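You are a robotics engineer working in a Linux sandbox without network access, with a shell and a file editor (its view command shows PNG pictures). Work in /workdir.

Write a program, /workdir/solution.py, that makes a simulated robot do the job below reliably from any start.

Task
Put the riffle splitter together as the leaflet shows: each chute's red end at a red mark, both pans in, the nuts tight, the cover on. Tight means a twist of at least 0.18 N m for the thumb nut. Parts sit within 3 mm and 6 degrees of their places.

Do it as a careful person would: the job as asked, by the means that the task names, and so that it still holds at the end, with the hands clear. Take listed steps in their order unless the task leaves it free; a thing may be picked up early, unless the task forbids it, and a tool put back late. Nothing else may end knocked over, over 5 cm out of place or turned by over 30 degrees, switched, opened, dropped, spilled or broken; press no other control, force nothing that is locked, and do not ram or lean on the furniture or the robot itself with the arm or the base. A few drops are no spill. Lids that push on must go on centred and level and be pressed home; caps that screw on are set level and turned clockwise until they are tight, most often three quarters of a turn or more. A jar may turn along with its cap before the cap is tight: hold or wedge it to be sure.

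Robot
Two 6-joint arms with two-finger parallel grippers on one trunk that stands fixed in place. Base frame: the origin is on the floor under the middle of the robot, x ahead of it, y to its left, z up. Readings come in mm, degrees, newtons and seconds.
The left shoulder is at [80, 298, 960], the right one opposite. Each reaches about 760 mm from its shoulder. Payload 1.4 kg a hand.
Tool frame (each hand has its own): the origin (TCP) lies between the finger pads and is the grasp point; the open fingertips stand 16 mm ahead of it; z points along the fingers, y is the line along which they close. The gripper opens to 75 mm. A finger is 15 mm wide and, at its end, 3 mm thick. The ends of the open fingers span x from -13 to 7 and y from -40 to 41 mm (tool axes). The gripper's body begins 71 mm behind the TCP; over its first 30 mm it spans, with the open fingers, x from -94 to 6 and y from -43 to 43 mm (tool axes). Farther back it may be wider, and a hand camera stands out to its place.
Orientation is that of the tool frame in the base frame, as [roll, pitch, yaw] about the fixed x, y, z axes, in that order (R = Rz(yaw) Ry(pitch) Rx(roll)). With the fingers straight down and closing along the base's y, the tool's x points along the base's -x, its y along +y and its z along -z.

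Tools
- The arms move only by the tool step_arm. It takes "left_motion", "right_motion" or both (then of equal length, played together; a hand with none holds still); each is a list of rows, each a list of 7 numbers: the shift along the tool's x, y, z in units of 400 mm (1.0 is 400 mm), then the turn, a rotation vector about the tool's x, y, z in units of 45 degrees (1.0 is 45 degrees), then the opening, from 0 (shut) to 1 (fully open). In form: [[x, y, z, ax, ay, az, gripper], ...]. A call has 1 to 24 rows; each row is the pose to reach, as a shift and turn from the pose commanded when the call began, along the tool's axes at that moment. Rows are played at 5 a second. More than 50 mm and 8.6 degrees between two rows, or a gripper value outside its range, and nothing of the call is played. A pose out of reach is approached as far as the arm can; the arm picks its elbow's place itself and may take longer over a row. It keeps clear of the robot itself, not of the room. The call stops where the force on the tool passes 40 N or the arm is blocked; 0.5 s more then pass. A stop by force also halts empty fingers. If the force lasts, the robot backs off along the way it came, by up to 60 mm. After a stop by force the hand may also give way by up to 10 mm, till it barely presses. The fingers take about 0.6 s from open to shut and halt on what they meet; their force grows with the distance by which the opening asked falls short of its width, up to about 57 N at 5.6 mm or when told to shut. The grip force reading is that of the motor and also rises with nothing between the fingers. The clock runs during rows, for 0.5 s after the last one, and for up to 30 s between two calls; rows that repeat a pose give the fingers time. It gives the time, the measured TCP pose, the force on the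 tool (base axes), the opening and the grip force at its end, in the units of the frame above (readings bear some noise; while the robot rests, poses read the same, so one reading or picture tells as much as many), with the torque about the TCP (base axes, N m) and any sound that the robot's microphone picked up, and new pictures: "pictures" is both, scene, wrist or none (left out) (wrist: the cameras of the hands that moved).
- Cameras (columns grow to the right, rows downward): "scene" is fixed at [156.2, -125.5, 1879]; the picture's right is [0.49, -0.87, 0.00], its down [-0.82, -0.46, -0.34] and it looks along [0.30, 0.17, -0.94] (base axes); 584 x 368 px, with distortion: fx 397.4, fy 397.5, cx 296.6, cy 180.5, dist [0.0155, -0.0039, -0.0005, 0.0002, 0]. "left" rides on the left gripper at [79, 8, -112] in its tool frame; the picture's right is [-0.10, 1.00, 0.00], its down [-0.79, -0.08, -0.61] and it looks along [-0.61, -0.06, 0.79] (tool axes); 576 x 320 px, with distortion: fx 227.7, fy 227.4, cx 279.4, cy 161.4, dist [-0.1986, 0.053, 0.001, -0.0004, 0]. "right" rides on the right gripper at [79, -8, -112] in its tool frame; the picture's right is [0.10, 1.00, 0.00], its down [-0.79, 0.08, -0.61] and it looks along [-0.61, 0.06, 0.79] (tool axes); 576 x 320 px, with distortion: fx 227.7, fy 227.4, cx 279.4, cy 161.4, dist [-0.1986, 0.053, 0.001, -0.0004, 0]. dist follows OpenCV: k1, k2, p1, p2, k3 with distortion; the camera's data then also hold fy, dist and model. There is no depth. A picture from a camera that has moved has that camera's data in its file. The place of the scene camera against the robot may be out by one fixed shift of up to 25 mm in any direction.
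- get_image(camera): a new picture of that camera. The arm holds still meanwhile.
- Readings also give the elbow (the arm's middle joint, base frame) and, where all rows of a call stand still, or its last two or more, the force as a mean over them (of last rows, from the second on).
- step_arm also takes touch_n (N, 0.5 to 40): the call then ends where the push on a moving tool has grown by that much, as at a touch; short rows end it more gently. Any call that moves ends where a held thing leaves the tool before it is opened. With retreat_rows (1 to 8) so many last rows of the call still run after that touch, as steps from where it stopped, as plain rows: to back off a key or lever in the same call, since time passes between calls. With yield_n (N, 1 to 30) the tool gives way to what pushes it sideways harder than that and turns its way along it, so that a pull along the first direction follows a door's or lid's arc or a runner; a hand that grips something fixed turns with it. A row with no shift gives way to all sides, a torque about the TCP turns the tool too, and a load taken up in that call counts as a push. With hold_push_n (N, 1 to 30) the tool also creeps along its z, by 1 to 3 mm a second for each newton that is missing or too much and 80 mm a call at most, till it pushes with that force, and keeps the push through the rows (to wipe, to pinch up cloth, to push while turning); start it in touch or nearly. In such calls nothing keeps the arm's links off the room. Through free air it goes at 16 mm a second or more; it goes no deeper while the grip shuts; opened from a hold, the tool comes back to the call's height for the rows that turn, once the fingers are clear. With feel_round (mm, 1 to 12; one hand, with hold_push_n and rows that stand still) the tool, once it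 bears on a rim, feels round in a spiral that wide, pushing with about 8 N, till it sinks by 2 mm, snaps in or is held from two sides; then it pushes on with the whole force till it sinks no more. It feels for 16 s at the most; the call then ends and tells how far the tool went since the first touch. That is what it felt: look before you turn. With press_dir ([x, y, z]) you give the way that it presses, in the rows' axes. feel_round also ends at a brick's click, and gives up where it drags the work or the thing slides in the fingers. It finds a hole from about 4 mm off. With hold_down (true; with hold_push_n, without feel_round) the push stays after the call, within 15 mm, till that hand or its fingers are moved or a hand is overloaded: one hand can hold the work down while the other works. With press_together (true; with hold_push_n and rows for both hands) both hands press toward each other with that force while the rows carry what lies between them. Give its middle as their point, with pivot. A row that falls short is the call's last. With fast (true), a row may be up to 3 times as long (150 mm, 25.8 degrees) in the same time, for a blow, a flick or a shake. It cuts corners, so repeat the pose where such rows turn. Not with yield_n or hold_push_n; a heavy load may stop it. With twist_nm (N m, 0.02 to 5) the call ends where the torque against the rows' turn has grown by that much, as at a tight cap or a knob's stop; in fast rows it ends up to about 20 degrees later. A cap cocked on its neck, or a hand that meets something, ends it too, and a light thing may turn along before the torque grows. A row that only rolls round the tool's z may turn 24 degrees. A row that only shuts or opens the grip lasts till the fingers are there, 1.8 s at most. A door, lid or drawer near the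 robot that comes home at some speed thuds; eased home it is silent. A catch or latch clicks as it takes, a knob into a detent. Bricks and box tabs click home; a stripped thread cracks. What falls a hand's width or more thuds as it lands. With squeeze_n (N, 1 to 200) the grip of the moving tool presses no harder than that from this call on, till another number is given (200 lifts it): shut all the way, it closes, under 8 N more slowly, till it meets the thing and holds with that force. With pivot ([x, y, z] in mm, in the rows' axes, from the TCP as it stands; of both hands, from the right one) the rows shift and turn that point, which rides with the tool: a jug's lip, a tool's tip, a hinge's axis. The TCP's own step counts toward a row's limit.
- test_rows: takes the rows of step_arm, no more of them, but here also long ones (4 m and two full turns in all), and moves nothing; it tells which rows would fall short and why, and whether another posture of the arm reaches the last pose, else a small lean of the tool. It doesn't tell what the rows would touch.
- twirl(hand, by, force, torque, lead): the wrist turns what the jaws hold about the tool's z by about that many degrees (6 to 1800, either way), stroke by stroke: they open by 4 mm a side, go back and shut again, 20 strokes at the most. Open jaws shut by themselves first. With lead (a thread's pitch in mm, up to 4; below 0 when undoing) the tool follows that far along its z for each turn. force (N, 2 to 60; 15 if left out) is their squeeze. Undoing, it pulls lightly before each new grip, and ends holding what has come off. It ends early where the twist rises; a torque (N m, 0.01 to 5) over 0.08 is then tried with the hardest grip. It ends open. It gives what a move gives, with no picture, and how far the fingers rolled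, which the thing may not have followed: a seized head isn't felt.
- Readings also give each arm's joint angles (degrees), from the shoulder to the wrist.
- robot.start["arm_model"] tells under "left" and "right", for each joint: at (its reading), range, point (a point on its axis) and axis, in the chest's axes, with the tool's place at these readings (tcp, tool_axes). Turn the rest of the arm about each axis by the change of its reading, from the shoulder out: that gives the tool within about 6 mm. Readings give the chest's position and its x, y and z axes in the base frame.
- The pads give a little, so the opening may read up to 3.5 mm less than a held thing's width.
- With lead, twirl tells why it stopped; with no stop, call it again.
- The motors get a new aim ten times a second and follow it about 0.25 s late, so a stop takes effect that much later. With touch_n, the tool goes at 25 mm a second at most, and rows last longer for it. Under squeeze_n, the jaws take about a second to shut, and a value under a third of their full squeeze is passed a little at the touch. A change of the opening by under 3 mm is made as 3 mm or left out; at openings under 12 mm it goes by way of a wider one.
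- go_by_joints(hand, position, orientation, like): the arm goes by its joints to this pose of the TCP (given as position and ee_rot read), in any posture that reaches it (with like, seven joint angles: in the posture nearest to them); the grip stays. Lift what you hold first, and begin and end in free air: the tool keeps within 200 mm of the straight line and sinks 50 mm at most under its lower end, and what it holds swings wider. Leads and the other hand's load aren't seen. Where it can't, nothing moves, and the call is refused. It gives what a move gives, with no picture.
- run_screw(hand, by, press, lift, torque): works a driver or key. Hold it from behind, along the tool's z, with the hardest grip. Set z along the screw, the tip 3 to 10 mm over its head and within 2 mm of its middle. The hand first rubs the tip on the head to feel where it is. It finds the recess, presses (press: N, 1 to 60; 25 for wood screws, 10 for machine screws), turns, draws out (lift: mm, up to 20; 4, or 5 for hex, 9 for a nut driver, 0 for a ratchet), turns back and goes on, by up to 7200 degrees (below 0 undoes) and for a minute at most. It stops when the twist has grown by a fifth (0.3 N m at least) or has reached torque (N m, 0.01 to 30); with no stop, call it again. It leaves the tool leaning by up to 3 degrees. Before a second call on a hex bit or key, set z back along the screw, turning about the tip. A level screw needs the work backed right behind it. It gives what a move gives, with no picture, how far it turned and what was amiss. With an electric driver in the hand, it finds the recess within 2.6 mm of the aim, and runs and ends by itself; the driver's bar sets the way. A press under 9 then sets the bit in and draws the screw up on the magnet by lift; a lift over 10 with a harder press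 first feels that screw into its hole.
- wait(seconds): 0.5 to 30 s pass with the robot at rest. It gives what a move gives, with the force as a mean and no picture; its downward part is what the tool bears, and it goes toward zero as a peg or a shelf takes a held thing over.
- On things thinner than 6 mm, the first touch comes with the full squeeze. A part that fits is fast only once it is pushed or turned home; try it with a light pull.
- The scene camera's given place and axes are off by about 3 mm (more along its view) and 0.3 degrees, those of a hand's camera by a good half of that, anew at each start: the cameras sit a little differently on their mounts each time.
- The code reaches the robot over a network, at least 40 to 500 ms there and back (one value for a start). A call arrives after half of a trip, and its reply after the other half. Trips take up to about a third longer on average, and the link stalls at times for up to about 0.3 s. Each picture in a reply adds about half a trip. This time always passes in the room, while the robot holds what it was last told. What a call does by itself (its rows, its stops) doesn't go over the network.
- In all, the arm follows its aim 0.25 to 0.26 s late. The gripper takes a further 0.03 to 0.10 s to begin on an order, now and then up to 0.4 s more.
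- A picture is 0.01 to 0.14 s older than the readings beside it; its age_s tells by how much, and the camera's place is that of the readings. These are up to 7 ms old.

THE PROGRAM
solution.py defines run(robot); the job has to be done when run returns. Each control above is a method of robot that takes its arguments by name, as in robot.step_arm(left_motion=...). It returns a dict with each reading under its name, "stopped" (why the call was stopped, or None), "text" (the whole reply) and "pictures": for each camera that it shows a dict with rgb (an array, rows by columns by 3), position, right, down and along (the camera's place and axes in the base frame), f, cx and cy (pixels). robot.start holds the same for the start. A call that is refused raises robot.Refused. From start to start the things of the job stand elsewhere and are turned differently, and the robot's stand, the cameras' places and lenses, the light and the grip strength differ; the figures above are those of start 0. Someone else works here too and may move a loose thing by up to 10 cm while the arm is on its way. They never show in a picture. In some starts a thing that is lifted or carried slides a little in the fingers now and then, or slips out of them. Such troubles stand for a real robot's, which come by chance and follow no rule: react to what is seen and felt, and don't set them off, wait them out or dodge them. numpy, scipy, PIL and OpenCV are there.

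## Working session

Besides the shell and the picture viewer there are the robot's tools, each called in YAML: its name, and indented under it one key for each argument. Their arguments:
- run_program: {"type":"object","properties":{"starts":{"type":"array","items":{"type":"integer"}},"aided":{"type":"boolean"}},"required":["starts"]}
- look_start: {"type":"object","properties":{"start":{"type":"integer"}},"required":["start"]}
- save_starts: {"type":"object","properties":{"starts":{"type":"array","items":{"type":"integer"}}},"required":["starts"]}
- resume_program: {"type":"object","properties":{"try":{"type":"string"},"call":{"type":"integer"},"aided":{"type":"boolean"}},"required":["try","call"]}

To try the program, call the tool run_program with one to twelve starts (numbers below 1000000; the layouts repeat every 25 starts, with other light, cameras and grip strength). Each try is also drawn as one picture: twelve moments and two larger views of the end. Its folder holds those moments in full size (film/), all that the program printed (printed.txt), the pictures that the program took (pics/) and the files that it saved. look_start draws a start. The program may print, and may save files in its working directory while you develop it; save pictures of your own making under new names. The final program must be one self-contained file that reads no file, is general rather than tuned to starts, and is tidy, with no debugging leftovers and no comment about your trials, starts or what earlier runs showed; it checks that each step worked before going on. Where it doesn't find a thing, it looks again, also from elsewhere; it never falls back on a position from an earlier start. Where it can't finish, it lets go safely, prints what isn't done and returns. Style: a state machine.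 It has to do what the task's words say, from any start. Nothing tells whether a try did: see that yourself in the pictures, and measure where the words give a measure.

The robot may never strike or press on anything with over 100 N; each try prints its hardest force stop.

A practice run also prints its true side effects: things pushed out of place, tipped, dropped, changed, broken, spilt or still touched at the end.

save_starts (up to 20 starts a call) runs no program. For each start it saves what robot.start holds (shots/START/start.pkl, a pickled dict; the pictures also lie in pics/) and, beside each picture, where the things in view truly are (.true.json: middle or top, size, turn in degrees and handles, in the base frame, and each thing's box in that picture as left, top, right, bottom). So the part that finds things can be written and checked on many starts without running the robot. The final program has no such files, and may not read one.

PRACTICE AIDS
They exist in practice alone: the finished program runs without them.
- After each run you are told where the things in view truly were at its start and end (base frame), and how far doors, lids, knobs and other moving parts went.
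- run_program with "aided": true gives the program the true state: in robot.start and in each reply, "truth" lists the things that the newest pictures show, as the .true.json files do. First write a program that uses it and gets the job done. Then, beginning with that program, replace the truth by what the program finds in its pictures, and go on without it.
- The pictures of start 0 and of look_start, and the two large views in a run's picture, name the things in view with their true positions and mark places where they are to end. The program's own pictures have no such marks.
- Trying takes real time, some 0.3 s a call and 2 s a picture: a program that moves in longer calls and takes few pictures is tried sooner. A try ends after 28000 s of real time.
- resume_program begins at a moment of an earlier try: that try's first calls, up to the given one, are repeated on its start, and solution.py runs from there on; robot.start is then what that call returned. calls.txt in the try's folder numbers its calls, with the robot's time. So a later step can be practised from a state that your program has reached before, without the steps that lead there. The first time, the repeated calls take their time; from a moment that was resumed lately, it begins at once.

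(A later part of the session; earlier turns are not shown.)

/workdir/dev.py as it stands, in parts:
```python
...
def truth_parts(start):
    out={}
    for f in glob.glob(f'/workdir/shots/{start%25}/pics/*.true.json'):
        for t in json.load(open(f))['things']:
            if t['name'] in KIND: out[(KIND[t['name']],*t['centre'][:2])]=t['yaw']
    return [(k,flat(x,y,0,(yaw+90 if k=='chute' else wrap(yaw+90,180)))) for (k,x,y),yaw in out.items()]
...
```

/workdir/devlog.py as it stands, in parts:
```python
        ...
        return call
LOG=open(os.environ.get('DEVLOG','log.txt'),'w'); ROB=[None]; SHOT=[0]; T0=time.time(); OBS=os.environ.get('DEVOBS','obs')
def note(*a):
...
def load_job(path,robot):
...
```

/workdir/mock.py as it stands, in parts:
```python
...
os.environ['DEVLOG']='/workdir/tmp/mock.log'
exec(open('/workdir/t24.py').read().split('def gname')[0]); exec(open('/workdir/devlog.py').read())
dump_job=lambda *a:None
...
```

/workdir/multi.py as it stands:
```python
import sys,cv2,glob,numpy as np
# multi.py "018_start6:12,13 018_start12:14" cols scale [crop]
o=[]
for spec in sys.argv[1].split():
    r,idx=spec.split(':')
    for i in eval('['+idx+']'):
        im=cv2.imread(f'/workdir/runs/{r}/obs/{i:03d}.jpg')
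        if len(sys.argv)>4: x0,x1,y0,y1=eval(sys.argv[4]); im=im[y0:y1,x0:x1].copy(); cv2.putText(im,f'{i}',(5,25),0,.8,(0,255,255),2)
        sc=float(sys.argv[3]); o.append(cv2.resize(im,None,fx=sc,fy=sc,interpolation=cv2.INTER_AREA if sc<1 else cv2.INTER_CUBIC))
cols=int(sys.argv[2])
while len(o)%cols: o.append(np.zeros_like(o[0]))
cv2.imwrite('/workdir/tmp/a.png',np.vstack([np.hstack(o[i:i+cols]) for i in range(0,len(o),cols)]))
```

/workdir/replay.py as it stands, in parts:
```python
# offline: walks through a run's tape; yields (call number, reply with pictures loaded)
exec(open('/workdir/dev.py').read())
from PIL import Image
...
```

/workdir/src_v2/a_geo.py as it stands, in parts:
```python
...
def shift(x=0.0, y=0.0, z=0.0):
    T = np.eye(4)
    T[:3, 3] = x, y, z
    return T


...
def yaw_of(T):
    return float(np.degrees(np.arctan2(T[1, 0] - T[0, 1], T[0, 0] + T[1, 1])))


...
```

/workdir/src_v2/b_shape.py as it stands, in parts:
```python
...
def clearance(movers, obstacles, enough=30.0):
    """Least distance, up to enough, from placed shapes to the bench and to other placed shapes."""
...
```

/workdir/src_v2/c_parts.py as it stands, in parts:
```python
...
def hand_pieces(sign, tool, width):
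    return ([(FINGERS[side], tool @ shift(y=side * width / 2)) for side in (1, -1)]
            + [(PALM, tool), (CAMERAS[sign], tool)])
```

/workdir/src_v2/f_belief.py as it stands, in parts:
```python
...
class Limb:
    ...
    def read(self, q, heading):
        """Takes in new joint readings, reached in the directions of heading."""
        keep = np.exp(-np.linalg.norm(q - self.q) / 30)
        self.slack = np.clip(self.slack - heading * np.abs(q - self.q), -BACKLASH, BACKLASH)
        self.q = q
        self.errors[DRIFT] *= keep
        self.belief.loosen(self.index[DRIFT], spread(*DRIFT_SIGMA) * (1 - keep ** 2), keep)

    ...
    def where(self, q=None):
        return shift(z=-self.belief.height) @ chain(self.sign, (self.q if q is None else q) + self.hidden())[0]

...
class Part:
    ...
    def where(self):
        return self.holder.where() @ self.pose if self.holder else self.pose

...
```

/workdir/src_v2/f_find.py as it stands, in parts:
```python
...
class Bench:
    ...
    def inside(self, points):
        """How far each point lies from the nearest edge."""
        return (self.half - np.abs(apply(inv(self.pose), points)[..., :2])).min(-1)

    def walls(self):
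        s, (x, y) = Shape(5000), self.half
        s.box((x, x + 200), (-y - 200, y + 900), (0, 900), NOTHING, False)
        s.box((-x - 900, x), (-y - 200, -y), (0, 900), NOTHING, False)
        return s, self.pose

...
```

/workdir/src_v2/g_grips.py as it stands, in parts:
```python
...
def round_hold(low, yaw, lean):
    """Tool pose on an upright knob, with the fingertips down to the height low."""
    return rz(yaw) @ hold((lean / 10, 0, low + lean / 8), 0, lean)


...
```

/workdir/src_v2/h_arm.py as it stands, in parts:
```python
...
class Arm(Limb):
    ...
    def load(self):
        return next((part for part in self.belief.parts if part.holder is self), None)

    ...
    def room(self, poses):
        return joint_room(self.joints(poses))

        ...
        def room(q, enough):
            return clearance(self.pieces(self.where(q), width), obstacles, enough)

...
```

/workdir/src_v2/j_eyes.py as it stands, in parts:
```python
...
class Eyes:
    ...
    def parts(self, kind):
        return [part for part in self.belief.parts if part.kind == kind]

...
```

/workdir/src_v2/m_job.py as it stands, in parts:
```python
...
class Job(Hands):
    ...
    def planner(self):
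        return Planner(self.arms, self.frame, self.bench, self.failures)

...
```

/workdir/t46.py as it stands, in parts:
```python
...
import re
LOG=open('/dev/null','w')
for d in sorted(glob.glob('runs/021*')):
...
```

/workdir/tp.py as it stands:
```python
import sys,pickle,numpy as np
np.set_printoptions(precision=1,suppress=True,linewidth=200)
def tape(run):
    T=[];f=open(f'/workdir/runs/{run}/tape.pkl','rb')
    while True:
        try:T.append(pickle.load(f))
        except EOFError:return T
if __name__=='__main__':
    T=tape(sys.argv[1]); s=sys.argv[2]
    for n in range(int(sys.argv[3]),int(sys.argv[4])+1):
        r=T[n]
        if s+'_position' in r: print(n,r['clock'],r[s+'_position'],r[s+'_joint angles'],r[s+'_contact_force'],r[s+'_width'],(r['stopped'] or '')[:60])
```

```bash
cd /workdir; sed -n 524,575p runs/021_start110/log.txt | cut -c1-170; sed -n 56,70p runs/021_start110/log.txt | cut -c1-170; python tp.py 021_start110 right 528 548
```

```text
[519 1540s 3000r] pic 156 height fr:107/0.70 ho:98/0.64 co:27/0.70 nu:37/0.84 ch:5/0.20 pa:83/0.76 ch:5/0.40 ch:5/0.20 ch:7/0.00
[521 1547s 3006r]   twist 0 117.7 0.09 37.6 [ 0.2 -0.9 -2.   0.1  0.1 -0. ]
[525 1554s 3023r]   twist 45 117.7 0.52 24.2 [-0.   0.9 -0.5  0.9 -0.6  2.1]
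[528 1560s 3034r] == CHOOSE
[528 1560s 3036r] MOVE nut [ 728. -318.    0.] right to [ 462. -281.] cost 19.0 lean 39 along 0.0
[528 1560s 3036r] == TAKE
[530 1573s 3051r] pic 157 confirm nu:26/0.81
[534 1582s 3062r] pic 158 take nu:29/0.76
[535 1584s 3064r]   take [ 1.7  0.4  0.7  0.  -0.3 -0.1] width 0.0 29 0.76
[536 1585s 3066r] TROUBLE the fingers missed the nut
[536 1585s 3066r] == RECOVER
[537 1587s 3068r] == CHOOSE
[537 1587s 3071r] MOVE nut [ 728. -318.    0.] right to [ 462. -281.] cost 21.4 lean 39 along 0.0
[537 1587s 3071r] == TAKE
[538 1591s 3076r] pic 159 confirm nu:28/0.14
[538 1591s 3076r] doubt nut [ 727.83 -316.41] 28 0.14 0.77
[541 1598s 3085r] pic 160 take nu:29/0.41
[543 1602s 3088r]   take [ 2.4 -0.   1.1  0.3 -0.3 -0.1] width 0.0 29 0.41
[544 1603s 3090r] TROUBLE the fingers missed the nut
[544 1603s 3090r] == RECOVER
[545 1605s 3092r] == CHOOSE
[545 1605s 3094r] MOVE nut [ 728. -316.    0.] right to [ 462. -281.] cost 23.4 lean 39 along 0.0
[545 1605s 3094r] == TAKE
[546 1609s 3098r] pic 161 confirm nu:27/0.00
[546 1609s 3098r] doubt nut [ 728.81 -314.37] 27 0.0 0.1
[546 1609s 3098r] GONE
[546 1609s 3098r] TROUBLE the nut is not where it was
[546 1609s 3098r] == RECOVER
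[547 1611s 3101r] == SEARCH
[548 1616s 3107r] pic 162 look_at fr:106/0.76 ho:105/0.88 co:4/1.00 ch:17/0.76 ch:18/0.94 ch:11/1.00 ch:18/1.00 ch:12/0.92 ch:16/0.88 ch:15/0.87 pa:15/0.33 pa:35/1.00 ch:
[549 1620s 3113r] pic 163 look_at co:11/1.00
[549 1620s 3113r] try nut [ 723. -298.    0.] 15 0.4 0.41 [0.83]
[549 1620s 3113r] doubt cover [ 550.03 -400.07] 11 1.0 0.39
[549 1620s 3113r] GONE
[550 1626s 3120r] pic 164 look_at fr:101/0.84 ho:27/0.56 ch:6/0.00 pa:84/0.63 ch:12/0.67
[550 1626s 3120r] try cover [ 551. -398.    0.] 53 0.57 0.4 [1.08]
[550 1626s 3120r] found cover [ 550. -395.   -0.] -4 0
[551 1631s 3126r] pic 165 look_at fr:152/0.79 ho:39/0.59 pa:15/0.60 pa:52/0.73 co:29/0.55
[552 1635s 3131r] pic 166 look_at fr:104/0.84 ho:85/0.75 ch:15/0.67 ch:12/0.67 ch:14/0.93 ch:8/0.75 pa:28/0.68 pa:67/0.67 co:63/0.70
[553 1640s 3136r] pic 167 look_at fr:13/0.85 co:98/0.95
[554 1642s 3139r] pic 168 look_at fr:49/0.92 ho:10/0.60 pa:17/0.53 pa:18/0.33 co:67/0.49
[554 1642s 3140r] try nut [ 730. -294.    0.] 16 0.56 0.4 [0.72]
[555 1645s 3144r] pic 169 look_at fr:18/0.83 pa:17/0.53 co:56/0.79
[555 1645s 3144r] try nut [ 727. -294.    0.] 14 0.57 0.47 [0.73]
[556 1649s 3149r] pic 170 look_at fr:175/0.82 ho:76/0.62 ch:7/0.57 pa:79/0.63 co:50/0.60
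[558 1658s 3158r] pic 171 look_at fr:77/0.65 ho:108/0.85 nu:25/0.84 ch:18/1.00 ch:12/0.67 ch:18/0.94 ch:7/1.00 ch:18/1.00 ch:15/0.93 pa:21/0.33 pa:34/1.00 ch:15/0.93 ch:1
[559 1662s 3164r] pic 172 look_at 
[560 1668s 3170r] pic 173 look_at fr:101/0.82 ho:35/0.71 nu:24/0.96 ch:4/0.00 ch:9/0.56 ch:5/0.60 pa:91/0.59 co:28/0.75
[561 1673s 3177r] pic 174 look_at fr:141/0.72 ho:36/0.67 nu:15/0.73 ch:7/0.86 pa:22/0.73 pa:57/0.60
[562 1677s 3182r] pic 175 look_at fr:65/0.92 ho:88/0.78 nu:24/0.88 ch:12/1.00 ch:6/0.33 pa:39/0.62 pa:36/0.81 ch:13/0.54 ch:13/0.54
[563 1682s 3188r] pic 176 look_at fr:12/1.00
[564 1684s 3191r] pic 177 look_at fr:42/1.00 pa:25/0.60 pa:8/0.00
[17 66s 133r] == TAKE
[18 75s 141r] pic 13 confirm fr:6/1.00 ch:16/0.50 ch:27/0.74 ch:59/0.61 pa:166/0.51 pa:73/0.49 ch:27/0.78
[18 75s 142r] doubt chute [503.63 178.83] 2 0.0 0.66
[20 81s 149r] pic 14 take ch:22/0.50 ch:11/0.45 ch:67/0.55 pa:175/0.53 pa:65/0.29 ch:11/0.55
[23 86s 154r]   take [ 0.8 -0.4 -0.9 -0.3 -1.6 -0.1] width 2.8 175 0.53
[24 89s 161r] pic 15 look_at_load fr:4/1.00 ch:15/0.53 ch:26/0.73 ch:59/0.58 pa:151/0.62 pa:32/0.81 ch:4/1.00
[24 89s 161r]   held [-0.1  0.1  0.2  0.1 -2.5 -0. ] 151 0.62
[24 89s 161r] == FIT
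[24 89s 161r] TROUBLE out of the left arm's reach
[24 89s 161r] == RECOVER
[25 90s 163r] == CHOOSE
[25 90s 175r] MOVE pan [579. 255.  32.] left to [574. 244.] cost 7.0 lean 19 along 0.0
[25 90s 175r] == SET_DOWN
[26 98s 186r] pic 16 look_at_load ch:33/0.58 ch:41/0.68 ch:45/0.56 pa:132/0.64 pa:39/0.92 ch:5/0.20 ch:14/0.57
[26 98s 186r]   held [-0.5  0.1  0.5  0.3 -2.4  0.3] 132 0.64
528 1559.6 [240.2, -418.3, 1006.1] [-27.9, -3.5, 0.0, 102.1, 81.9, 89.4, -29.8] [0.6, -1.1, 0.5] 40.0 
529 1567.1 [240.1, -418.3, 1006.1] [-27.9, -3.5, 0.0, 102.1, 82.0, 89.4, -29.8] [-0.4, -0.4, 0.3] 40.0 
530 1572.8 [715.3, -334.7, 796.0] [-7.6, 77.8, 0.0, 30.3, 29.4, 74.3, 9.8] [-11.6, 0.1, 1.4] 37.2 
531 1575.8 [717.5, -329.3, 783.9] [-7.1, 79.1, 0.0, 30.6, 27.4, 74.3, 10.1] [-7.1, 0.4, 2.3] 37.2 
532 1577.4 [716.0, -328.3, 782.8] [-7.1, 79.1, 0.0, 30.8, 27.7, 74.2, 10.1] [-0.4, -0.4, 1.9] 37.2 
533 1579.0 [715.7, -327.0, 782.7] [-7.1, 79.1, 0.0, 30.8, 27.7, 73.7, 10.1] [-1.4, -0.8, 1.8] 37.2 
534 1581.8 [717.2, -325.9, 764.9] [-7.0, 81.3, 0.0, 30.6, 25.4, 73.6, 10.1] [-6.5, 0.2, 2.2] 37.2 
535 1583.5 [721.0, -326.7, 768.7] [-7.0, 81.3, 0.0, 30.3, 24.6, 73.5, 10.2] [-3.0, 0.0, 2.3] 0.0 
536 1584.7 [721.3, -326.7, 768.7] [-7.0, 81.3, 0.0, 30.3, 24.6, 73.5, 10.2] [-2.6, 0.5, 1.7] 38.0 
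537 1586.9 [716.4, -324.7, 801.0] [-6.9, 76.8, 0.0, 31.8, 28.4, 73.5, 10.2] [10.5, -1.1, -2.4] 38.0 
538 1590.9 [716.4, -325.9, 799.5] [-6.9, 77.0, 0.0, 31.5, 28.6, 73.9, 10.2] [-6.2, 0.7, 2.7] 38.0 
539 1593.8 [719.2, -325.3, 788.8] [-6.8, 78.1, 0.0, 31.9, 26.4, 74.1, 10.2] [-1.5, -0.5, 2.9] 38.0 
540 1595.6 [714.3, -324.5, 778.9] [-6.7, 78.9, 0.0, 31.9, 27.2, 74.2, 10.2] [-6.4, 0.2, 2.4] 38.0 
541 1598.3 [716.9, -322.3, 764.5] [-6.7, 80.8, 0.0, 31.7, 24.8, 73.5, 10.3] [-3.7, -0.9, 2.2] 38.0 
542 1600.4 [715.2, -321.4, 762.1] [-6.7, 81.0, 0.0, 31.6, 25.2, 73.4, 10.3] [-7.5, 0.5, 3.7] 38.0 
543 1601.6 [714.2, -317.5, 759.8] [-6.6, 81.8, 0.0, 30.5, 26.0, 72.6, 10.5] [-3.5, 0.5, 3.0] 0.0 
544 1602.8 [714.0, -313.3, 761.0] [-6.4, 81.6, 0.0, 30.8, 25.7, 71.7, 10.8] [1.4, -0.3, 4.1] 37.8 
545 1604.9 [709.1, -314.7, 792.2] [-6.4, 76.6, 0.0, 33.3, 28.9, 72.5, 10.8] [13.5, -2.0, -3.3] 38.0 
546 1608.8 [715.2, -323.1, 799.7] [-6.7, 76.1, 0.0, 33.2, 27.9, 74.0, 9.6] [5.8, -1.0, -2.8] 38.0 
547 1611.4 [715.3, -324.4, 842.0] [-6.7, 72.7, 0.0, 30.7, 32.8, 74.4, 9.5] [9.0, -1.5, -2.3] 38.0 
548 1615.6 [493.1, -192.5, 983.5] [13.1, 27.8, 0.0, 69.4, 60.6, 83.2, -17.6] [8.3, 1.3, 2.3] 0.0 
```

```bash
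cd /workdir; python multi.py "021_start110:157,158,159,160,161,163" 2 0.7
```

```text
(no output)
```

View /workdir/tmp/a.png

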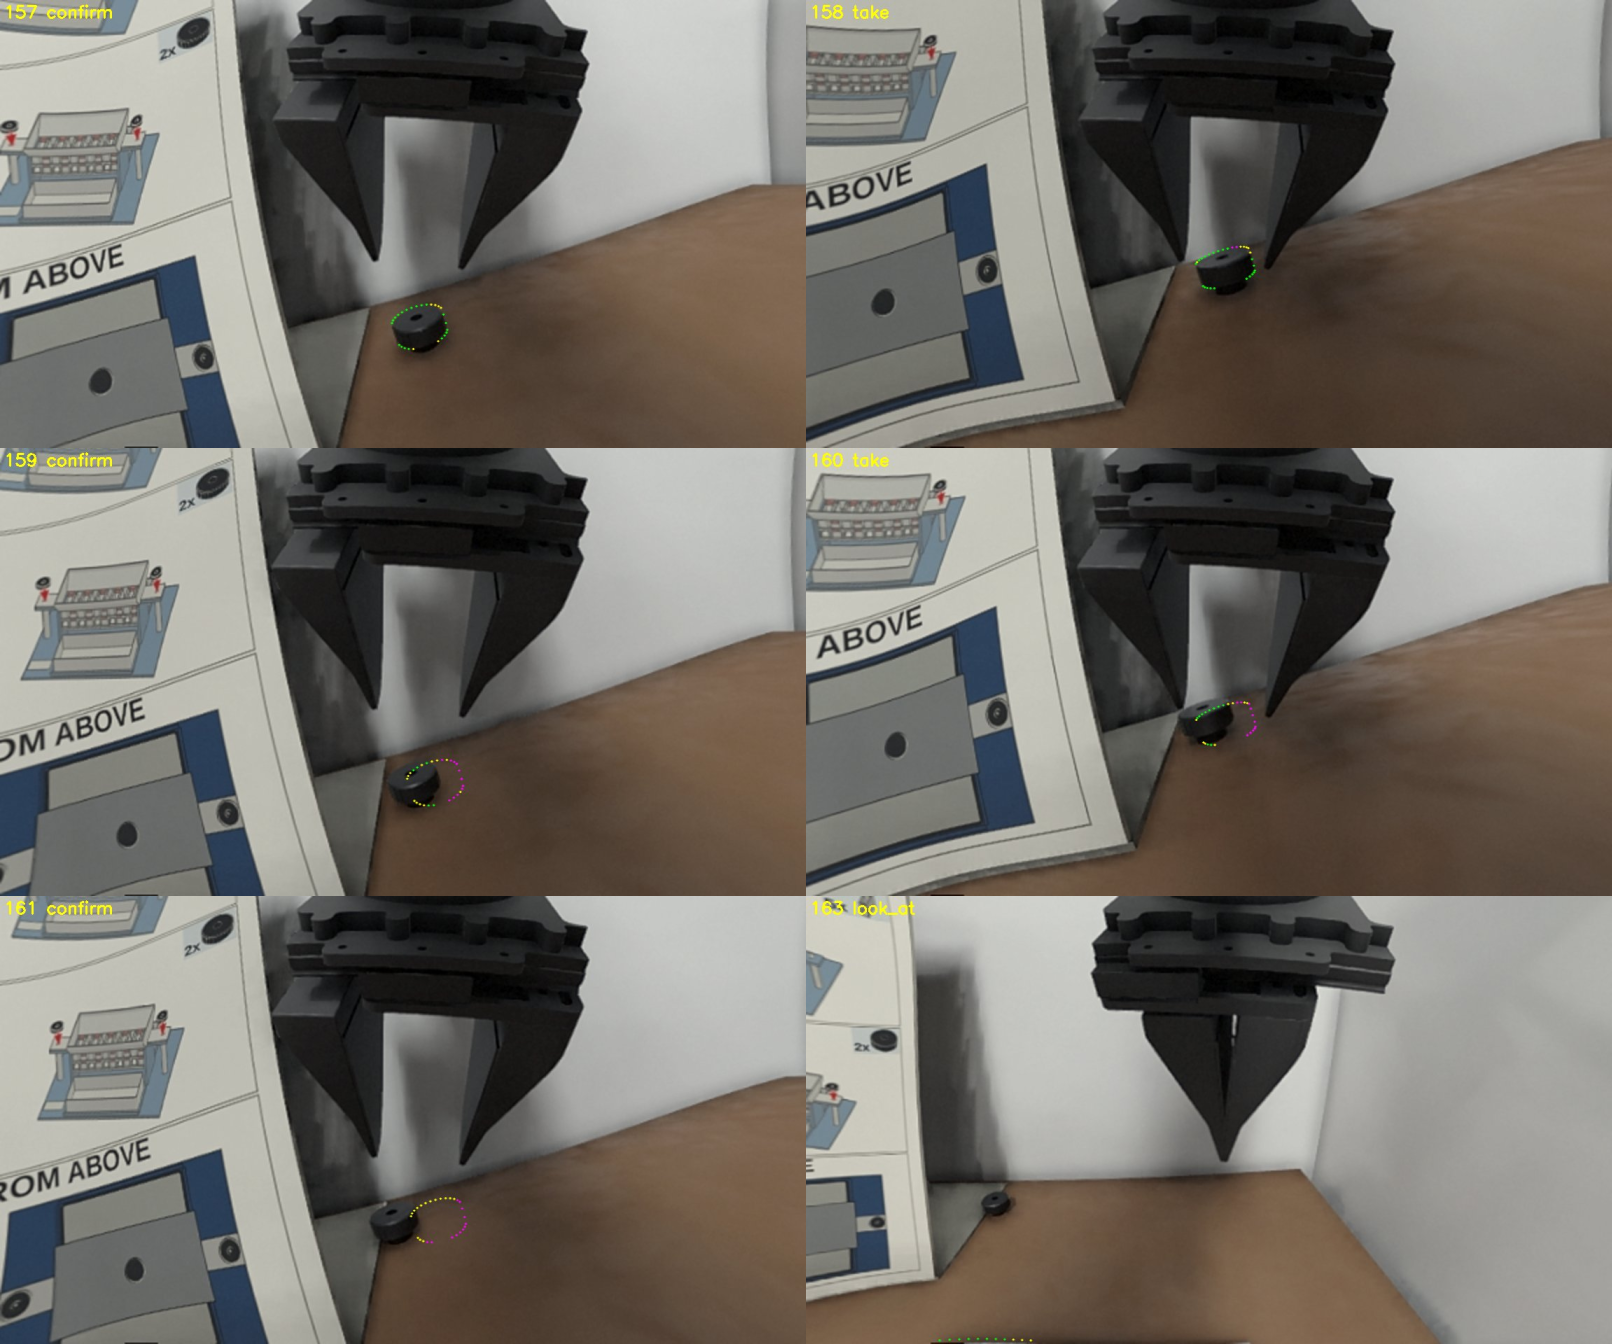

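```bash
cd /workdir; cat src/d_kin.py; cat src/b_shape.py | sed -n 1,154p | grep -n "def \|class "; cat t24.py | head -40; ls runs/021_start110/states | tail -22 | head -8
```

```text
# ---------------------------------------------------------------- kinematics

LIMITS = np.array([[-148, 173], [-88, 118], [27, 175], [-88, 88], [2, 178], [-118, 118]], float)
UPPER_ARM, FOREARM, FOREARM_RISE, WRIST_DROP = 264.0, 245.0, 60.0, 74.0
WRIST_TO_TCP = np.array([44.0, 0, 166.3])
DOWN = np.diag([-1.0, 1, -1, 1])      # fingers down, camera toward the robot


def chain(sign, q):
    """Tool pose in the base frame, and each joint's axis and a point on it; sign is 1 left and -1 right."""
    angles = np.radians([-sign * q[0], q[1], q[2] - 90, q[3] - 90, sign * (q[4] - 90), sign * q[5]])
    links = ((60, 300 * sign, 960), (20, 0, 0), (0, 0, UPPER_ARM), (FOREARM, 0, FOREARM_RISE), (0, 0, -WRIST_DROP), (0, 0, 0))
    T, axes, points = np.eye(4), np.zeros((6, 3)), np.zeros((6, 3))
    for j, (axis, way) in enumerate(zip((2, 1, 1, 1, 0, 2), (-sign, 1, 1, 1, sign, sign))):
        T[:3, 3] += T[:3, :3] @ links[j]
        axes[j], points[j] = way * T[:3, axis], T[:3, 3]
        u, v, c, s = (axis + 1) % 3, (axis + 2) % 3, np.cos(angles[j]), np.sin(angles[j])
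        T[:3, u], T[:3, v] = c * T[:3, u] + s * T[:3, v], c * T[:3, v] - s * T[:3, u]
    return T @ DOWN @ shift(*WRIST_TO_TCP), axes, points


def joints_for(sign, T):
    """Joint angles for a tool pose in the base frame, or for a stack of them; NaN beyond the arm's length."""
    x, y, z = np.moveaxis(T[..., :3, 3] - T[..., :3, :3] @ WRIST_TO_TCP - [60, 300 * sign, 960], -1, 0)
    heading = np.arctan2(y, x)
    c, s, R = np.cos(heading)[..., None], np.sin(heading)[..., None], (T @ DOWN)[..., :3, :3]
    ahead, left = c * R[..., 0, :] + s * R[..., 1, :], c * R[..., 1, :] - s * R[..., 0, :]
    pitch, roll = np.arctan2(ahead[..., 2], R[..., 2, 2]), np.arctan2(left[..., 0], left[..., 1])
    side = np.arcsin(np.clip(-left[..., 2], -1, 1))
    out, up = np.hypot(x, y) - 20 + WRIST_DROP * np.sin(pitch), z + WRIST_DROP * np.cos(pitch)
    fore = np.hypot(FOREARM, FOREARM_RISE)
    cosine = (out ** 2 + up ** 2 - UPPER_ARM ** 2 - fore ** 2) / (2 * UPPER_ARM * fore)
    bend = np.arccos(np.where(np.abs(cosine) > 1, np.nan, cosine))
    shoulder = np.arctan2(out, up) - np.arctan2(fore * np.sin(bend), UPPER_ARM + fore * cosine)
    elbow = bend + np.arctan2(FOREARM_RISE, FOREARM)
    return np.degrees(np.stack([-sign * heading, shoulder, elbow, pitch + np.pi - shoulder - elbow,
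                                np.pi / 2 + sign * side, sign * roll], -1))


def joint_room(q):
    """Degrees left to the nearest joint limit; those to a straight elbow count a third."""
    return np.nan_to_num(np.minimum((q - LIMITS[:, 0]) / (1, 1, 3, 1, 1, 1), LIMITS[:, 1] - q).min(-1), nan=-99)


def twists(axes, points):
    """Columns (shift of the origin, turn) per degree about each axis."""
    return np.vstack([np.cross(points, axes).T * np.radians(1), axes.T])


def body_twists(T):
    """Twists of the shifts along, and turns about, a pose's own axes."""
    return np.hstack([np.vstack([T[:3, :3], np.zeros((3, 3))]), twists(T[:3, :3].T, np.tile(T[:3, 3], (3, 1)))])


11:class Shape:
14:    def __init__(self, grain=9):
21:    def _solid(self, planes, material, skin):
30:    def block(self, corners, material, outline=True):
49:    def box(self, xs, ys, zs, material, outline=True):
53:    def rod(self, a, b, radius, material, outline=True):
64:    def tub(self, bottom, top, zs, wall, outline):
72:    def rim(self, a, b, kind=RIDGE):
76:    def rims_round(self, x, y, z, kind):
81:    def mark(self, a, b, out, face):
85:    def outline(self, eye, spacing):
89:        def line(a, b, out, material, kind=-1):
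119:    def cast(self, eye, rays):
131:    def distance(self, points):
137:def clearance(movers, obstacles, enough=30.0):
exec(open('/workdir/replay.py').read())
def world(st):
    R=type('R',(),{})(); R.start=pickle.load(open(f'/workdir/shots/{st%25}/start.pkl','rb'))
    E=Eyes(R); B=E.belief; f=[x for x in sorted(glob.glob(f'/workdir/runs/0*_start{st}/state.pkl')) if int(x.split('/')[3][:3])<18]
    if f:
        S=pickle.load(open(f[-1],'rb')); parts=S['parts']; E.bench.pose,E.bench.half=S['bench']; leaf=S['leaflet']; B.height=S['height']
        for a,e in zip(E.arms,S['errors']): a.errors=e; a.errors[DRIFT]=0
    else:
        parts=sorted(truth_parts(st),key=lambda p:p[0]!='frame'); r=ROOM[st]; leaf=room_of(st)[1]
        E.bench.pose,E.bench.half=flat(r['back']-241,r['right']+530,0,0),np.array([241.,530])
    for k,T in parts: B.add(k,T,RESTING)
    E.frame=B.parts[0]; B.walls=[E.bench.walls(),(SHAPES['leaflet'],leaf)]
    for a in E.arms: a.q=a.joints(hold((250,420*a.sign,250),0,0)); a.width=20
    return E
def gname(m):
    T=m.grip.pose; z=T[:3,2]; return 'lean%d'%round(np.degrees(np.arcsin(T[2,0])*-1)) 
def play(st,routes=True):
    E=world(st); out=[]; t0=time.time()
    def go(arm,pose,w):
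        if not routes: arm.q=arm.joints(pose); return
        try: arm.route(arm.joints(pose),w)
        except Trouble: out.append('NOROUTE')
        arm.q=arm.joints(pose)
    STEPS=leaflet_steps(True)
    for step in [s for s in STEPS if s[0].kind in os.environ.get("K","pan chute hopper nut cover")]:
        seats=list(step); n=0
        while seats and any(p.seat is None for p in E.parts(seats[0].kind)):
            n+=1; P=Planner(E.arms,E.frame,E.bench,Counter()); m=P.next_move(seats,STEPS[1] if step is STEPS[0] else [])
            if m is None or n>2*len(step)+4: out.append('FAIL-'+seats[0].name.replace(' ','')); [setattr(p,'seat',1) for p in [q for q in E.parts(seats[0].kind) if q.seat is None][:len(seats)]]; break
            out.append('%s%s%s:%.1f'%(m.part.kind[0] if m.part.kind!='cover' else 'k',m.arm.side[0].upper(),'' if m.seat else '>',m.cost)+('p' if m.along else ''))
            for a in E.arms:
                if a is not m.arm: a.q=a.joints(hold((250,420*a.sign,250),0,0))
            a=m.arm; go(a,shift(z=HOVER)@m.part.where()@m.grip.pose,m.grip.opening)
            m.part.put(a,a.where()@inv(m.grip.pose),RESTING); a.width=m.grip.width; m.part.seat=None
            if m.seat:
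                go(a,E.frame.where()@way_in(m.part.kind,m.goal,grip_end(m.goal,m.grip),m.along)[0]@m.grip.pose,0)
                m.part.put(E.frame,E.frame.where()@m.goal,RESTING); m.part.seat=m.seat; seats=[s for s in seats if s is not m.seat]
            else:
                go(a,shift(z=HOVER)@m.goal@m.grip.pose,0); m.part.put(None,m.goal,RESTING)
            a.q=a.joints(shift(z=HOVER)@m.part.where()@m.grip.pose) if a.room(shift(z=HOVER)@m.part.where()@m.grip.pose)>0 else a.q
0386_CHOOSE.pkl
0386_TAKE.pkl
0391_FIT.pkl
0414_CHOOSE.pkl
0414_TAKE.pkl
0420_FIT.pkl
0430_CHOOSE.pkl
0430_TIGHTEN.pkl
```

```bash
cd /workdir; cat replay.py; cat > t47.py <<'EOF'
exec(open('/workdir/dev.py').read()); exec(open('/workdir/devlog.py').read().replace("open(os.environ.get('DEVLOG','log.txt'),'w')","open('/dev/null','w')"))
import glob
for f in sorted(glob.glob('runs/02[01]_start*/state.pkl'))+sorted(glob.glob('runs/01[89]_start*/state.pkl')):
    st=int(f.split('start')[1].split('/')[0]); S=pickle.load(open(f,'rb')); L=S['leaflet']
    out=[]
    for k,T in truth_parts(st):
        if k=='nut': out.append((T[:2,3].round(),(inv(L)@T)[:2,3].round()))
    print(st,st%25,out)
EOF
python t47.py; ls runs/021_start110/states | grep 05
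```

```text
# offline: walks through a run's tape; yields (call number, reply with pictures loaded)
exec(open('/workdir/dev.py').read())
from PIL import Image
def note(*a): print(*[np.round(x,2) if isinstance(x,(np.ndarray,float)) else x for x in a])
def snap(*a): pass
def tape(run):
    d=glob.glob(f'/workdir/runs/{run}')[0]; f=open(d+'/tape.pkl','rb'); out=[]
    files=sorted(glob.glob(d+'/pics/*.png'),key=lambda p:int(os.path.basename(p).split('_')[0]))
    by=defaultdict(list)
    for p in files: by[os.path.basename(p)[:-4].split('_')[1]].append(p)
    while True:
        try: out.append(pickle.load(f))
        except EOFError: break
    for rep in out:
        for c,p in (rep.get('pictures') or {}).items():
            path=by[c].pop(0) if by[c] else None
            p['path']=path
    return out
def loaded(rep):
    for c,p in (rep.get('pictures') or {}).items():
        if p.get('rgb') is None: p['rgb']=np.array(Image.open(p['path']).convert('RGB'))
    return rep
class Fake:
    def __init__(s,T): s.start=loaded(T[0]); s.Refused=RuntimeError
def head(arm,rep):
    q=joints_for(arm.sign,read_pose(rep,arm.side)); d=q-arm.q
    arm.heading=np.where(np.abs(d)>.1,np.sign(d),arm.heading); arm.take(loaded(rep))
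100 0 [(array([ 672., -215.]), array([   8., -248.]))]
101 1 [(array([ 573., -268.]), array([ -84., -231.]))]
102 2 [(array([ 657., -338.]), array([  17., -274.]))]
104 4 [(array([ 673., -209.]), array([ -36., -186.]))]
105 5 [(array([ 641., -255.]), array([ -32., -282.]))]
106 6 [(array([ 682., -316.]), array([  17., -262.]))]
107 7 [(array([ 692., -324.]), array([  36., -251.]))]
108 8 [(array([ 595., -200.]), array([ -53., -176.]))]
110 10 [(array([ 724., -325.]), array([  65., -253.]))]
114 14 [(array([ 707., -237.]), array([  56., -311.]))]
123 23 [(array([ 666., -375.]), array([  36., -313.]))]
124 24 [(array([ 703., -368.]), array([ -19., -355.]))]
0 0 [(array([ 672., -215.]), array([   8., -247.]))]
12 12 [(array([ 554., -235.]), array([-102., -148.]))]
19 19 [(array([ 689., -222.]), array([  26., -242.]))]
3 3 [(array([ 624., -267.]), array([ -46., -201.]))]
6 6 [(array([ 682., -316.]), array([  20., -256.]))]
0059_CHOOSE.pkl
0059_TAKE.pkl
0105_FIT.pkl
0528_CHOOSE.pkl
0528_TAKE.pkl
0536_RECOVER.pkl
0537_CHOOSE.pkl
0537_TAKE.pkl
0544_RECOVER.pkl
0545_CHOOSE.pkl
0545_TAKE.pkl
0546_RECOVER.pkl
0547_SEARCH.pkl
0566_CHOOSE.pkl
0566_SEARCH.pkl
0569_CHOOSE.pkl
0569_SEARCH.pkl
```

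```bash
cd /workdir; cat > t48.py <<'EOF'
exec(open('/workdir/dev.py').read()); exec(open('/workdir/devlog.py').read().replace("open(os.environ.get('DEVLOG','log.txt'),'w')","open('/dev/null','w')"))
J=load_job('runs/021_start110/states/0528_CHOOSE.pkl',None)
nut=[p for p in J.parts('nut') if not p.seat][0]; arm=J.arms[1]; P=J.planner()
print(nut.where()[:3,3],yaw_of(nut.where()),(inv(J.belief.walls[1][1])@nut.where())[:3,3], yaw_of(J.belief.walls[1][1]), J.bench.inside(nut.where()[:3,3]))
W=shift(*nut.where()[:3,3])
for lean in (35,41,46,50,53):
  for aside in (0,6,10):
    row=[]
    for yaw in (-10,-5,0,5,10,15,20):
        T=W@round_hold(4,yaw,lean)@shift(y=-aside); op=38+2*aside
        pcs=hand_pieces(-1,T,op); up=hand_pieces(-1,shift(z=HOVER)@T,op)
        row.append('%4.1f/%4.1f/%4.1f'%(min(arm.room(T),arm.room(shift(z=HOVER)@T)+1),min(clearance(p[2:],J.belief.walls,16) for p in (pcs,up)),min(clearance(p[:2],J.belief.walls[1:],7) for p in (pcs,up))))
    print(lean,aside,' | '.join(row))
EOF
python t48.py
```

```text
[ 728.13 -317.94    0.01] 8.184573179745434e-05 [  69.31 -246.1     0.04] 0.0 77.87036672714896
35 0 -99.0/-13.8/-9.5 | -99.0/-11.6/-6.3 | -99.0/-8.9/-2.9 | -99.0/-11.6/-6.1 | -99.0/-13.9/-8.9 | -99.0/-16.7/-11.4 | -99.0/-18.5/-13.6
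35 6 -99.0/-9.7/-9.5 | -99.0/-6.5/-6.3 | -99.0/-2.9/-2.9 | -99.0/-5.9/-6.1 | -99.0/-8.6/-8.9 | -99.0/-10.9/-11.4 | -99.0/-13.3/-13.6
35 10 -99.0/-5.8/-9.5 | -99.0/-2.5/-6.3 | -99.0/ 1.1/-2.9 | -99.0/-1.9/-6.1 | -99.0/-4.6/-8.9 | -99.0/-7.8/-11.4 | -99.0/-11.6/-13.6
41 0 -99.0/-14.7/-9.8 | -99.0/-12.0/-6.3 | -99.0/-8.9/-2.9 | -99.0/-11.5/-5.1 | -99.0/-13.8/-6.9 | -99.0/-15.7/-8.4 | -99.0/-17.1/-9.6
41 6 -99.0/-8.8/-9.8 | -99.0/-6.0/-6.3 | -99.0/-2.9/-2.9 | -99.0/-5.5/-5.1 | -99.0/-7.9/-6.9 | -99.0/-9.9/-8.4 | -99.0/-11.5/-9.6
41 10 -99.0/-6.6/-9.8 | -99.0/-2.9/-6.3 | -99.0/ 1.1/-2.9 | -99.0/-1.6/-5.1 | -99.0/-3.9/-6.9 | -99.0/-6.0/-8.4 | -99.0/-7.8/-9.6
46 0  4.9/-14.5/-10.0 |  5.3/-11.6/-6.3 |  5.3/-8.9/-2.9 |  5.1/-10.7/-4.2 |  4.4/-12.1/-5.2 |  3.4/-13.2/-5.9 |  1.7/-13.8/-6.3
46 6  5.2/-9.5/-10.0 |  5.4/-6.4/-6.3 |  5.3/-2.9/-2.9 |  4.8/-4.7/-4.2 |  4.0/-6.2/-5.2 |  2.6/-7.4/-5.9 |  0.3/-8.2/-6.3
46 10  5.4/-6.4/-10.0 |  5.5/-3.0/-6.3 |  5.2/ 1.1/-2.9 |  4.6/-0.7/-4.2 |  3.6/-2.3/-5.2 |  2.0/-3.5/-5.9 | -1.2/-4.4/-6.3
50 0  8.4/-14.5/-10.0 |  8.7/-11.7/-6.2 |  8.7/-8.9/-2.9 |  8.5/-10.0/-3.5 |  8.0/-10.7/-3.8 |  7.2/-11.1/-3.8 |  6.0/-11.1/-3.5
50 6  8.6/-10.1/-10.0 |  8.8/-6.6/-6.2 |  8.7/-2.9/-2.9 |  8.3/-4.0/-3.5 |  7.7/-4.8/-3.8 |  6.7/-5.3/-3.8 |  5.3/-5.5/-3.5
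50 10  8.7/-6.1/-10.0 |  8.8/-3.3/-6.2 |  8.6/ 1.1/-2.9 |  8.2/-0.0/-3.5 |  7.4/-0.9/-3.8 |  6.3/-1.5/-3.8 |  4.7/-1.7/-3.5
53 0 10.3/-14.5/-10.2 | 10.6/-11.6/-6.4 | 10.7/-8.9/-2.9 | 10.5/-9.5/-3.0 | 10.0/-9.7/-2.8 |  9.3/-9.6/-2.3 |  8.3/-9.1/-1.5
53 6 10.5/-9.2/-10.2 | 10.7/-6.1/-6.4 | 10.6/-2.9/-2.9 | 10.3/-3.5/-3.0 |  9.7/-3.8/-2.8 |  8.8/-3.8/-2.3 |  7.6/-3.5/-1.5
53 10 10.7/-6.5/-10.2 | 10.8/-3.3/-6.4 | 10.6/-2.2/-2.9 | 10.2/-2.2/-3.0 |  9.5/-2.2/-2.8 |  8.5/-2.2/-2.3 |  7.2/-2.2/-1.5
```

```bash
cd /workdir; for s in 100 102 106 107 110 123; do echo "## $s"; grep -E "twist|strokes|TROUBLE" runs/021_start$s/log.txt | sed -E 's/^\[([0-9]+) [0-9]+s [0-9]+r\]/\1/; s/ +/ /g; s/\[ /[/g; s/ \]/]/g; s/twist //' | awk '/strokes/{print; next} $3<118.9 || /TROUBLE/ {print}' | cut -c1-70 | head -26; done
```

```text
## 100
236 TROUBLE the hopper is not where it was
294 strokes left 25 -10 -100
381 18 118.6 0.07 24.6 [-0.3 1.7 -1.7 -0.3 -0.6 1.]
385 18 118.4 0.08 24.6 [0.6 2. -1.7 -0.4 -0.2 0.8]
390 18 118.0 0.04 24.6 [-0.5 1.8 -1.7 -0.2 -0.5 1.]
394 0 117.6 0.06 37.6 [-0.9 0.3 -0.9 0.3 0.1 0.2]
398 45 117.6 0.15 24.8 [-0.5 1.1 -0.8 0.2 -0.4 0.9]
403 18 117.6 0.04 25.1 [-0.1 2.1 -2.6 -0.3 -0.6 0.5]
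407 0 117.2 0.06 38.1 [-1.2 -0.3 -0.5 0.1 -0.1 -0.]
411 45 117.2 0.13 24.6 [-1.1 1.5 -1.5 0.2 -0.4 0.9]
416 18 117.2 0.34 24.8 [0.3 2.1 -2.7 0. -0.3 1.9]
420 0 116.9 0.05 37.7 [-0.4 0.3 -0.4 0.2 0.1 0.2]
424 45 116.9 0.66 24.8 [-0.3 1.4 -1. 0.8 -0.2 3.2]
441 strokes right 25 110 10
532 18 118.7 0.07 24.9 [0.4 0. 0.5 0.4 -0.1 0.1]
536 18 118.4 0.09 24.6 [2.4 -0.1 -0.4 0.2 0.6 0.4]
540 18 118.0 0.25 24.6 [0.9 -0.5 -0.1 0.5 0.2 0.9]
544 0 117.7 0.05 37.6 [-0.4 0.6 -2. -0.2 -0. -0.1]
547 45 117.7 0.52 24.1 [1.7 1.4 0.4 0.7 0.6 2.7]
## 102
157 TROUBLE the chute is not where it was
352 strokes left 25 -10 -130
464 18 118.7 0.12 24.8 [0. 2. -3.3 -0.3 -0.6 0.7]
471 18 118.4 0.1 24.6 [1.1 2.1 -2.1 0. -0.6 0.6]
478 18 118.1 0.13 24.6 [0.7 1.7 -1.8 -0.2 -0.8 0.8]
485 18 117.8 0.26 24.7 [2.9 1.5 -4. -0.4 0.2 1.4]
491 0 117.6 0.06 37.6 [-1.3 1.2 -1.3 -0.1 -0.1 0.1]
494 45 117.6 0.57 24.3 [-0.3 1.5 -2.3 1.1 0.1 2.8]
512 strokes right 32 90 10
639 18 118.8 0.11 24.8 [-1.2 0.4 -2.5 0.3 0.2 0.5]
644 18 118.6 0.12 24.8 [0.5 1.1 -0.5 0.4 -0. 0.5]
649 18 118.4 0.11 25.2 [0.5 0.2 0.2 0.3 -0.1 0.8]
654 18 118.1 0.32 24.7 [-2.7 0.3 -1.5 0.5 -0.6 1.3]
660 0 117.9 0.02 37.6 [-0.3 -0.6 -0.9 -0. 0. -0.1]
664 45 117.9 0.43 24.8 [0.9 1. -0.1 1.1 0.4 2.3]
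## 106
212 TROUBLE the chute does not go into its slot
424 strokes left 25 -10 -110
501 18 118.8 0.08 25.1 [1.5 1.1 -2.8 -0.1 -0.3 0.6]
505 18 118.6 0.07 25.1 [0.2 1.1 -2.4 -0.2 -0.6 0.9]
509 18 118.3 0.09 24.7 [1. 0.9 -2.6 -0.4 -0.3 0.7]
513 18 117.9 0.07 24.7 [0.6 1.2 -2. -0.3 -0.6 0.8]
517 0 117.5 0.1 37.6 [0.1 0.2 -0.7 0.3 -0.2 0.3]
520 45 117.5 0.07 24.3 [-0.9 1.2 -2.2 0.5 -0.3 0.7]
525 18 117.5 0.21 25.1 [1.1 0.9 -3.2 -0.1 -0.5 1.1]
530 0 117.3 0.06 38.0 [-1.1 -0.6 -0.3 0. -0.1 0.2]
534 45 117.3 0.36 24.3 [0.1 0.8 -1.3 0.6 -0.4 1.9]
539 18 117.3 0.23 25.1 [3.2 1.2 -4.2 0.1 0.2 1.]
544 0 117.2 0.08 38.0 [-0.3 -0.4 -1.5 0. -0.1 -0.]
548 60 117.2 0.67 24.7 [-1. 0.9 -0.6 1.1 -0.9 3.5]
568 strokes right 32 90 10
694 18 118.8 0.09 24.3 [1.8 0.4 1.1 0.4 0.2 0.7]
699 18 118.6 0.12 25.1 [1.8 0.6 0.4 0.3 0.3 0.7]
703 18 118.2 0.19 25.1 [2.4 0.6 -0.3 0.7 0.6 0.8]
707 0 118.1 0.03 38.0 [-1.1 -0.2 -1.7 0. -0.1 -0.]
710 45 118.1 0.53 24.3 [1.4 1. -0.6 0.9 0.6 2.7]
719 TROUBLE the fingers missed the cover
721 TROUBLE the cover is not where it was
## 107
311 strokes left 32 -10 -100
428 18 118.8 0.08 24.6 [1.5 1.1 -1.4 0.3 -0.4 0.8]
433 18 118.5 0.13 24.6 [-1.8 1.4 -0.8 0.4 -1.2 0.9]
439 18 118.3 0.12 24.6 [1. 1.4 -1. 0.5 -0.3 0.7]
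444 18 118.0 0.08 17.9 [12.9 0.9 -6. -0.1 2. -0.7]
449 TROUBLE the left arm stopped: stopped in row 20 (left hand): the h
450 TROUBLE the left arm stopped: stopped in row 1 (left hand): the he
452 strokes left 32 -10 -100
459 18 117.4 0.28 24.6 [3.6 0.9 -4.4 0.3 0.3 0.9]
465 18 117.7 0.22 23.8 [9. 0.9 -5.7 0.2 1.1 0.1]
470 18 117.7 0.14 23.8 [8.7 1. -7.1 -0.1 1. -0.2]
475 18 117.8 0.19 24.6 [3.8 1.1 -5. 0.2 0.1 0.5]
480 18 117.7 0.12 25.0 [3.4 1.2 -3.3 0.3 0.1 0.7]
485 18 117.7 0.2 23.8 [8.6 1. -6.5 0.1 1. -0.]
491 18 117.8 0.19 24.2 [8.4 1. -5.7 -0.2 0.6 -0.2]
496 18 117.8 0.2 23.8 [8.6 0.8 -6.2 -0.1 0.9 -0.2]
501 18 117.7 0.2 24.2 [8. 1.2 -6.8 0. 0.8 -0.]
506 18 117.8 0.1 25.0 [4.9 1.2 -4.4 0.3 0.1 0.5]
511 18 117.8 0.16 25.0 [3.3 1.3 -3.6 -0. -0.3 0.5]
516 18 117.8 0.19 23.8 [8.2 1.3 -5.6 -0.2 0.8 -0.2]
521 18 117.7 0.19 23.8 [8.1 1.2 -5.6 -0.1 0.9 -0.1]
527 18 117.9 0.16 23.8 [8.3 0.9 -4.1 0.1 0.8 0.2]
532 18 117.8 0.16 23.8 [8. 1.1 -6. 0. 0.7 -0.]
537 18 117.8 0.13 25.0 [4.1 1.2 -3.9 0.4 -0.1 0.2]
543 18 117.8 0.11 25.0 [4.1 1.2 -4.7 0.4 0.3 0.5]
548 18 117.8 0.17 23.8 [8.1 1.1 -5.1 0.1 0.9 -0.5]
## 110
24 TROUBLE out of the left arm's reach
223 TROUBLE the chute does not go into its slot
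352 TROUBLE the left arm stopped: stopped in row 6 (left hand): the he
430 strokes left 25 -10 -120
508 18 118.8 0.11 24.6 [2.1 1.9 -2.1 0. -0.2 0.4]
513 18 118.3 0.09 25.0 [1.8 1.8 -0.4 -0.3 -0.5 0.8]
517 18 117.9 0.21 24.6 [3. 1.9 -2.7 -0.2 -0.2 1.]
521 0 117.7 0.09 37.6 [0.2 -0.9 -2. 0.1 0.1 -0.]
525 45 117.7 0.52 24.2 [-0. 0.9 -0.5 0.9 -0.6 2.1]
536 TROUBLE the fingers missed the nut
544 TROUBLE the fingers missed the nut
546 TROUBLE the nut is not where it was
## 123
362 strokes left 40 -10 -110
457 18 118.8 0.09 24.5 [-0.3 1.1 -0.5 0.6 -0.5 1.]
461 18 118.6 0.07 24.8 [-0.9 0.8 -2.1 0.1 -0.7 1.]
465 18 118.3 0.22 25.2 [2.5 0.7 -5. -0.1 -0.1 0.8]
470 0 118.0 0.1 38.2 [-2. 1.1 -1.7 0.1 0.3 0.1]
473 45 118.0 0.41 24.1 [1.6 0.5 -0.9 1.1 0.1 1.6]
490 strokes right 25 100 10
595 18 118.8 0.11 24.5 [1.8 0.5 2.4 -0.1 0.5 1.]
599 18 118.6 0.15 24.8 [1.6 0.4 1.5 -0. 0.2 1.1]
604 18 118.3 0.36 24.8 [-0.1 0.4 -1.1 0.3 -0. 2.3]
607 TROUBLE the right arm stopped: stopped in row 5 (right hand): the 
609 strokes right 32 90 10
614 18 118.0 0.26 24.8 [-0.9 0.9 -0.2 1. 0.2 1.6]
619 18 118.2 0.37 24.5 [-0.8 1. 0.2 0.8 0.5 1.8]
623 18 118.0 0.26 24.5 [4.8 0.5 -1.2 0.9 1.4 2.]
627 TROUBLE the right arm stopped: stopped in row 18 (right hand): the
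629 strokes right 32 90 10
636 18 117.7 0.32 24.5 [5.2 0.1 -1.9 0.1 1.4 1.3]
640 TROUBLE the right arm stopped: stopped in row 18 (right hand): the
642 strokes right 32 90 10
647 18 117.6 0.34 24.8 [0.9 0.4 -2.5 0.8 0.5 2.]
653 0 117.7 0.08 37.4 [0.2 -0.5 -0.7 0.3 0.2 0.1]
657 45 117.7 0.26 24.5 [2.3 0.9 -0.4 0.8 0.8 2.]
662 18 117.7 0.16 24.8 [2.6 0.7 0.8 0.6 0.9 1.2]
666 18 117.7 0.17 24.8 [2.7 0.4 0.3 0.7 1. 1.5]
670 TROUBLE the right arm stopped: stopped in row 16 (right hand): the
```

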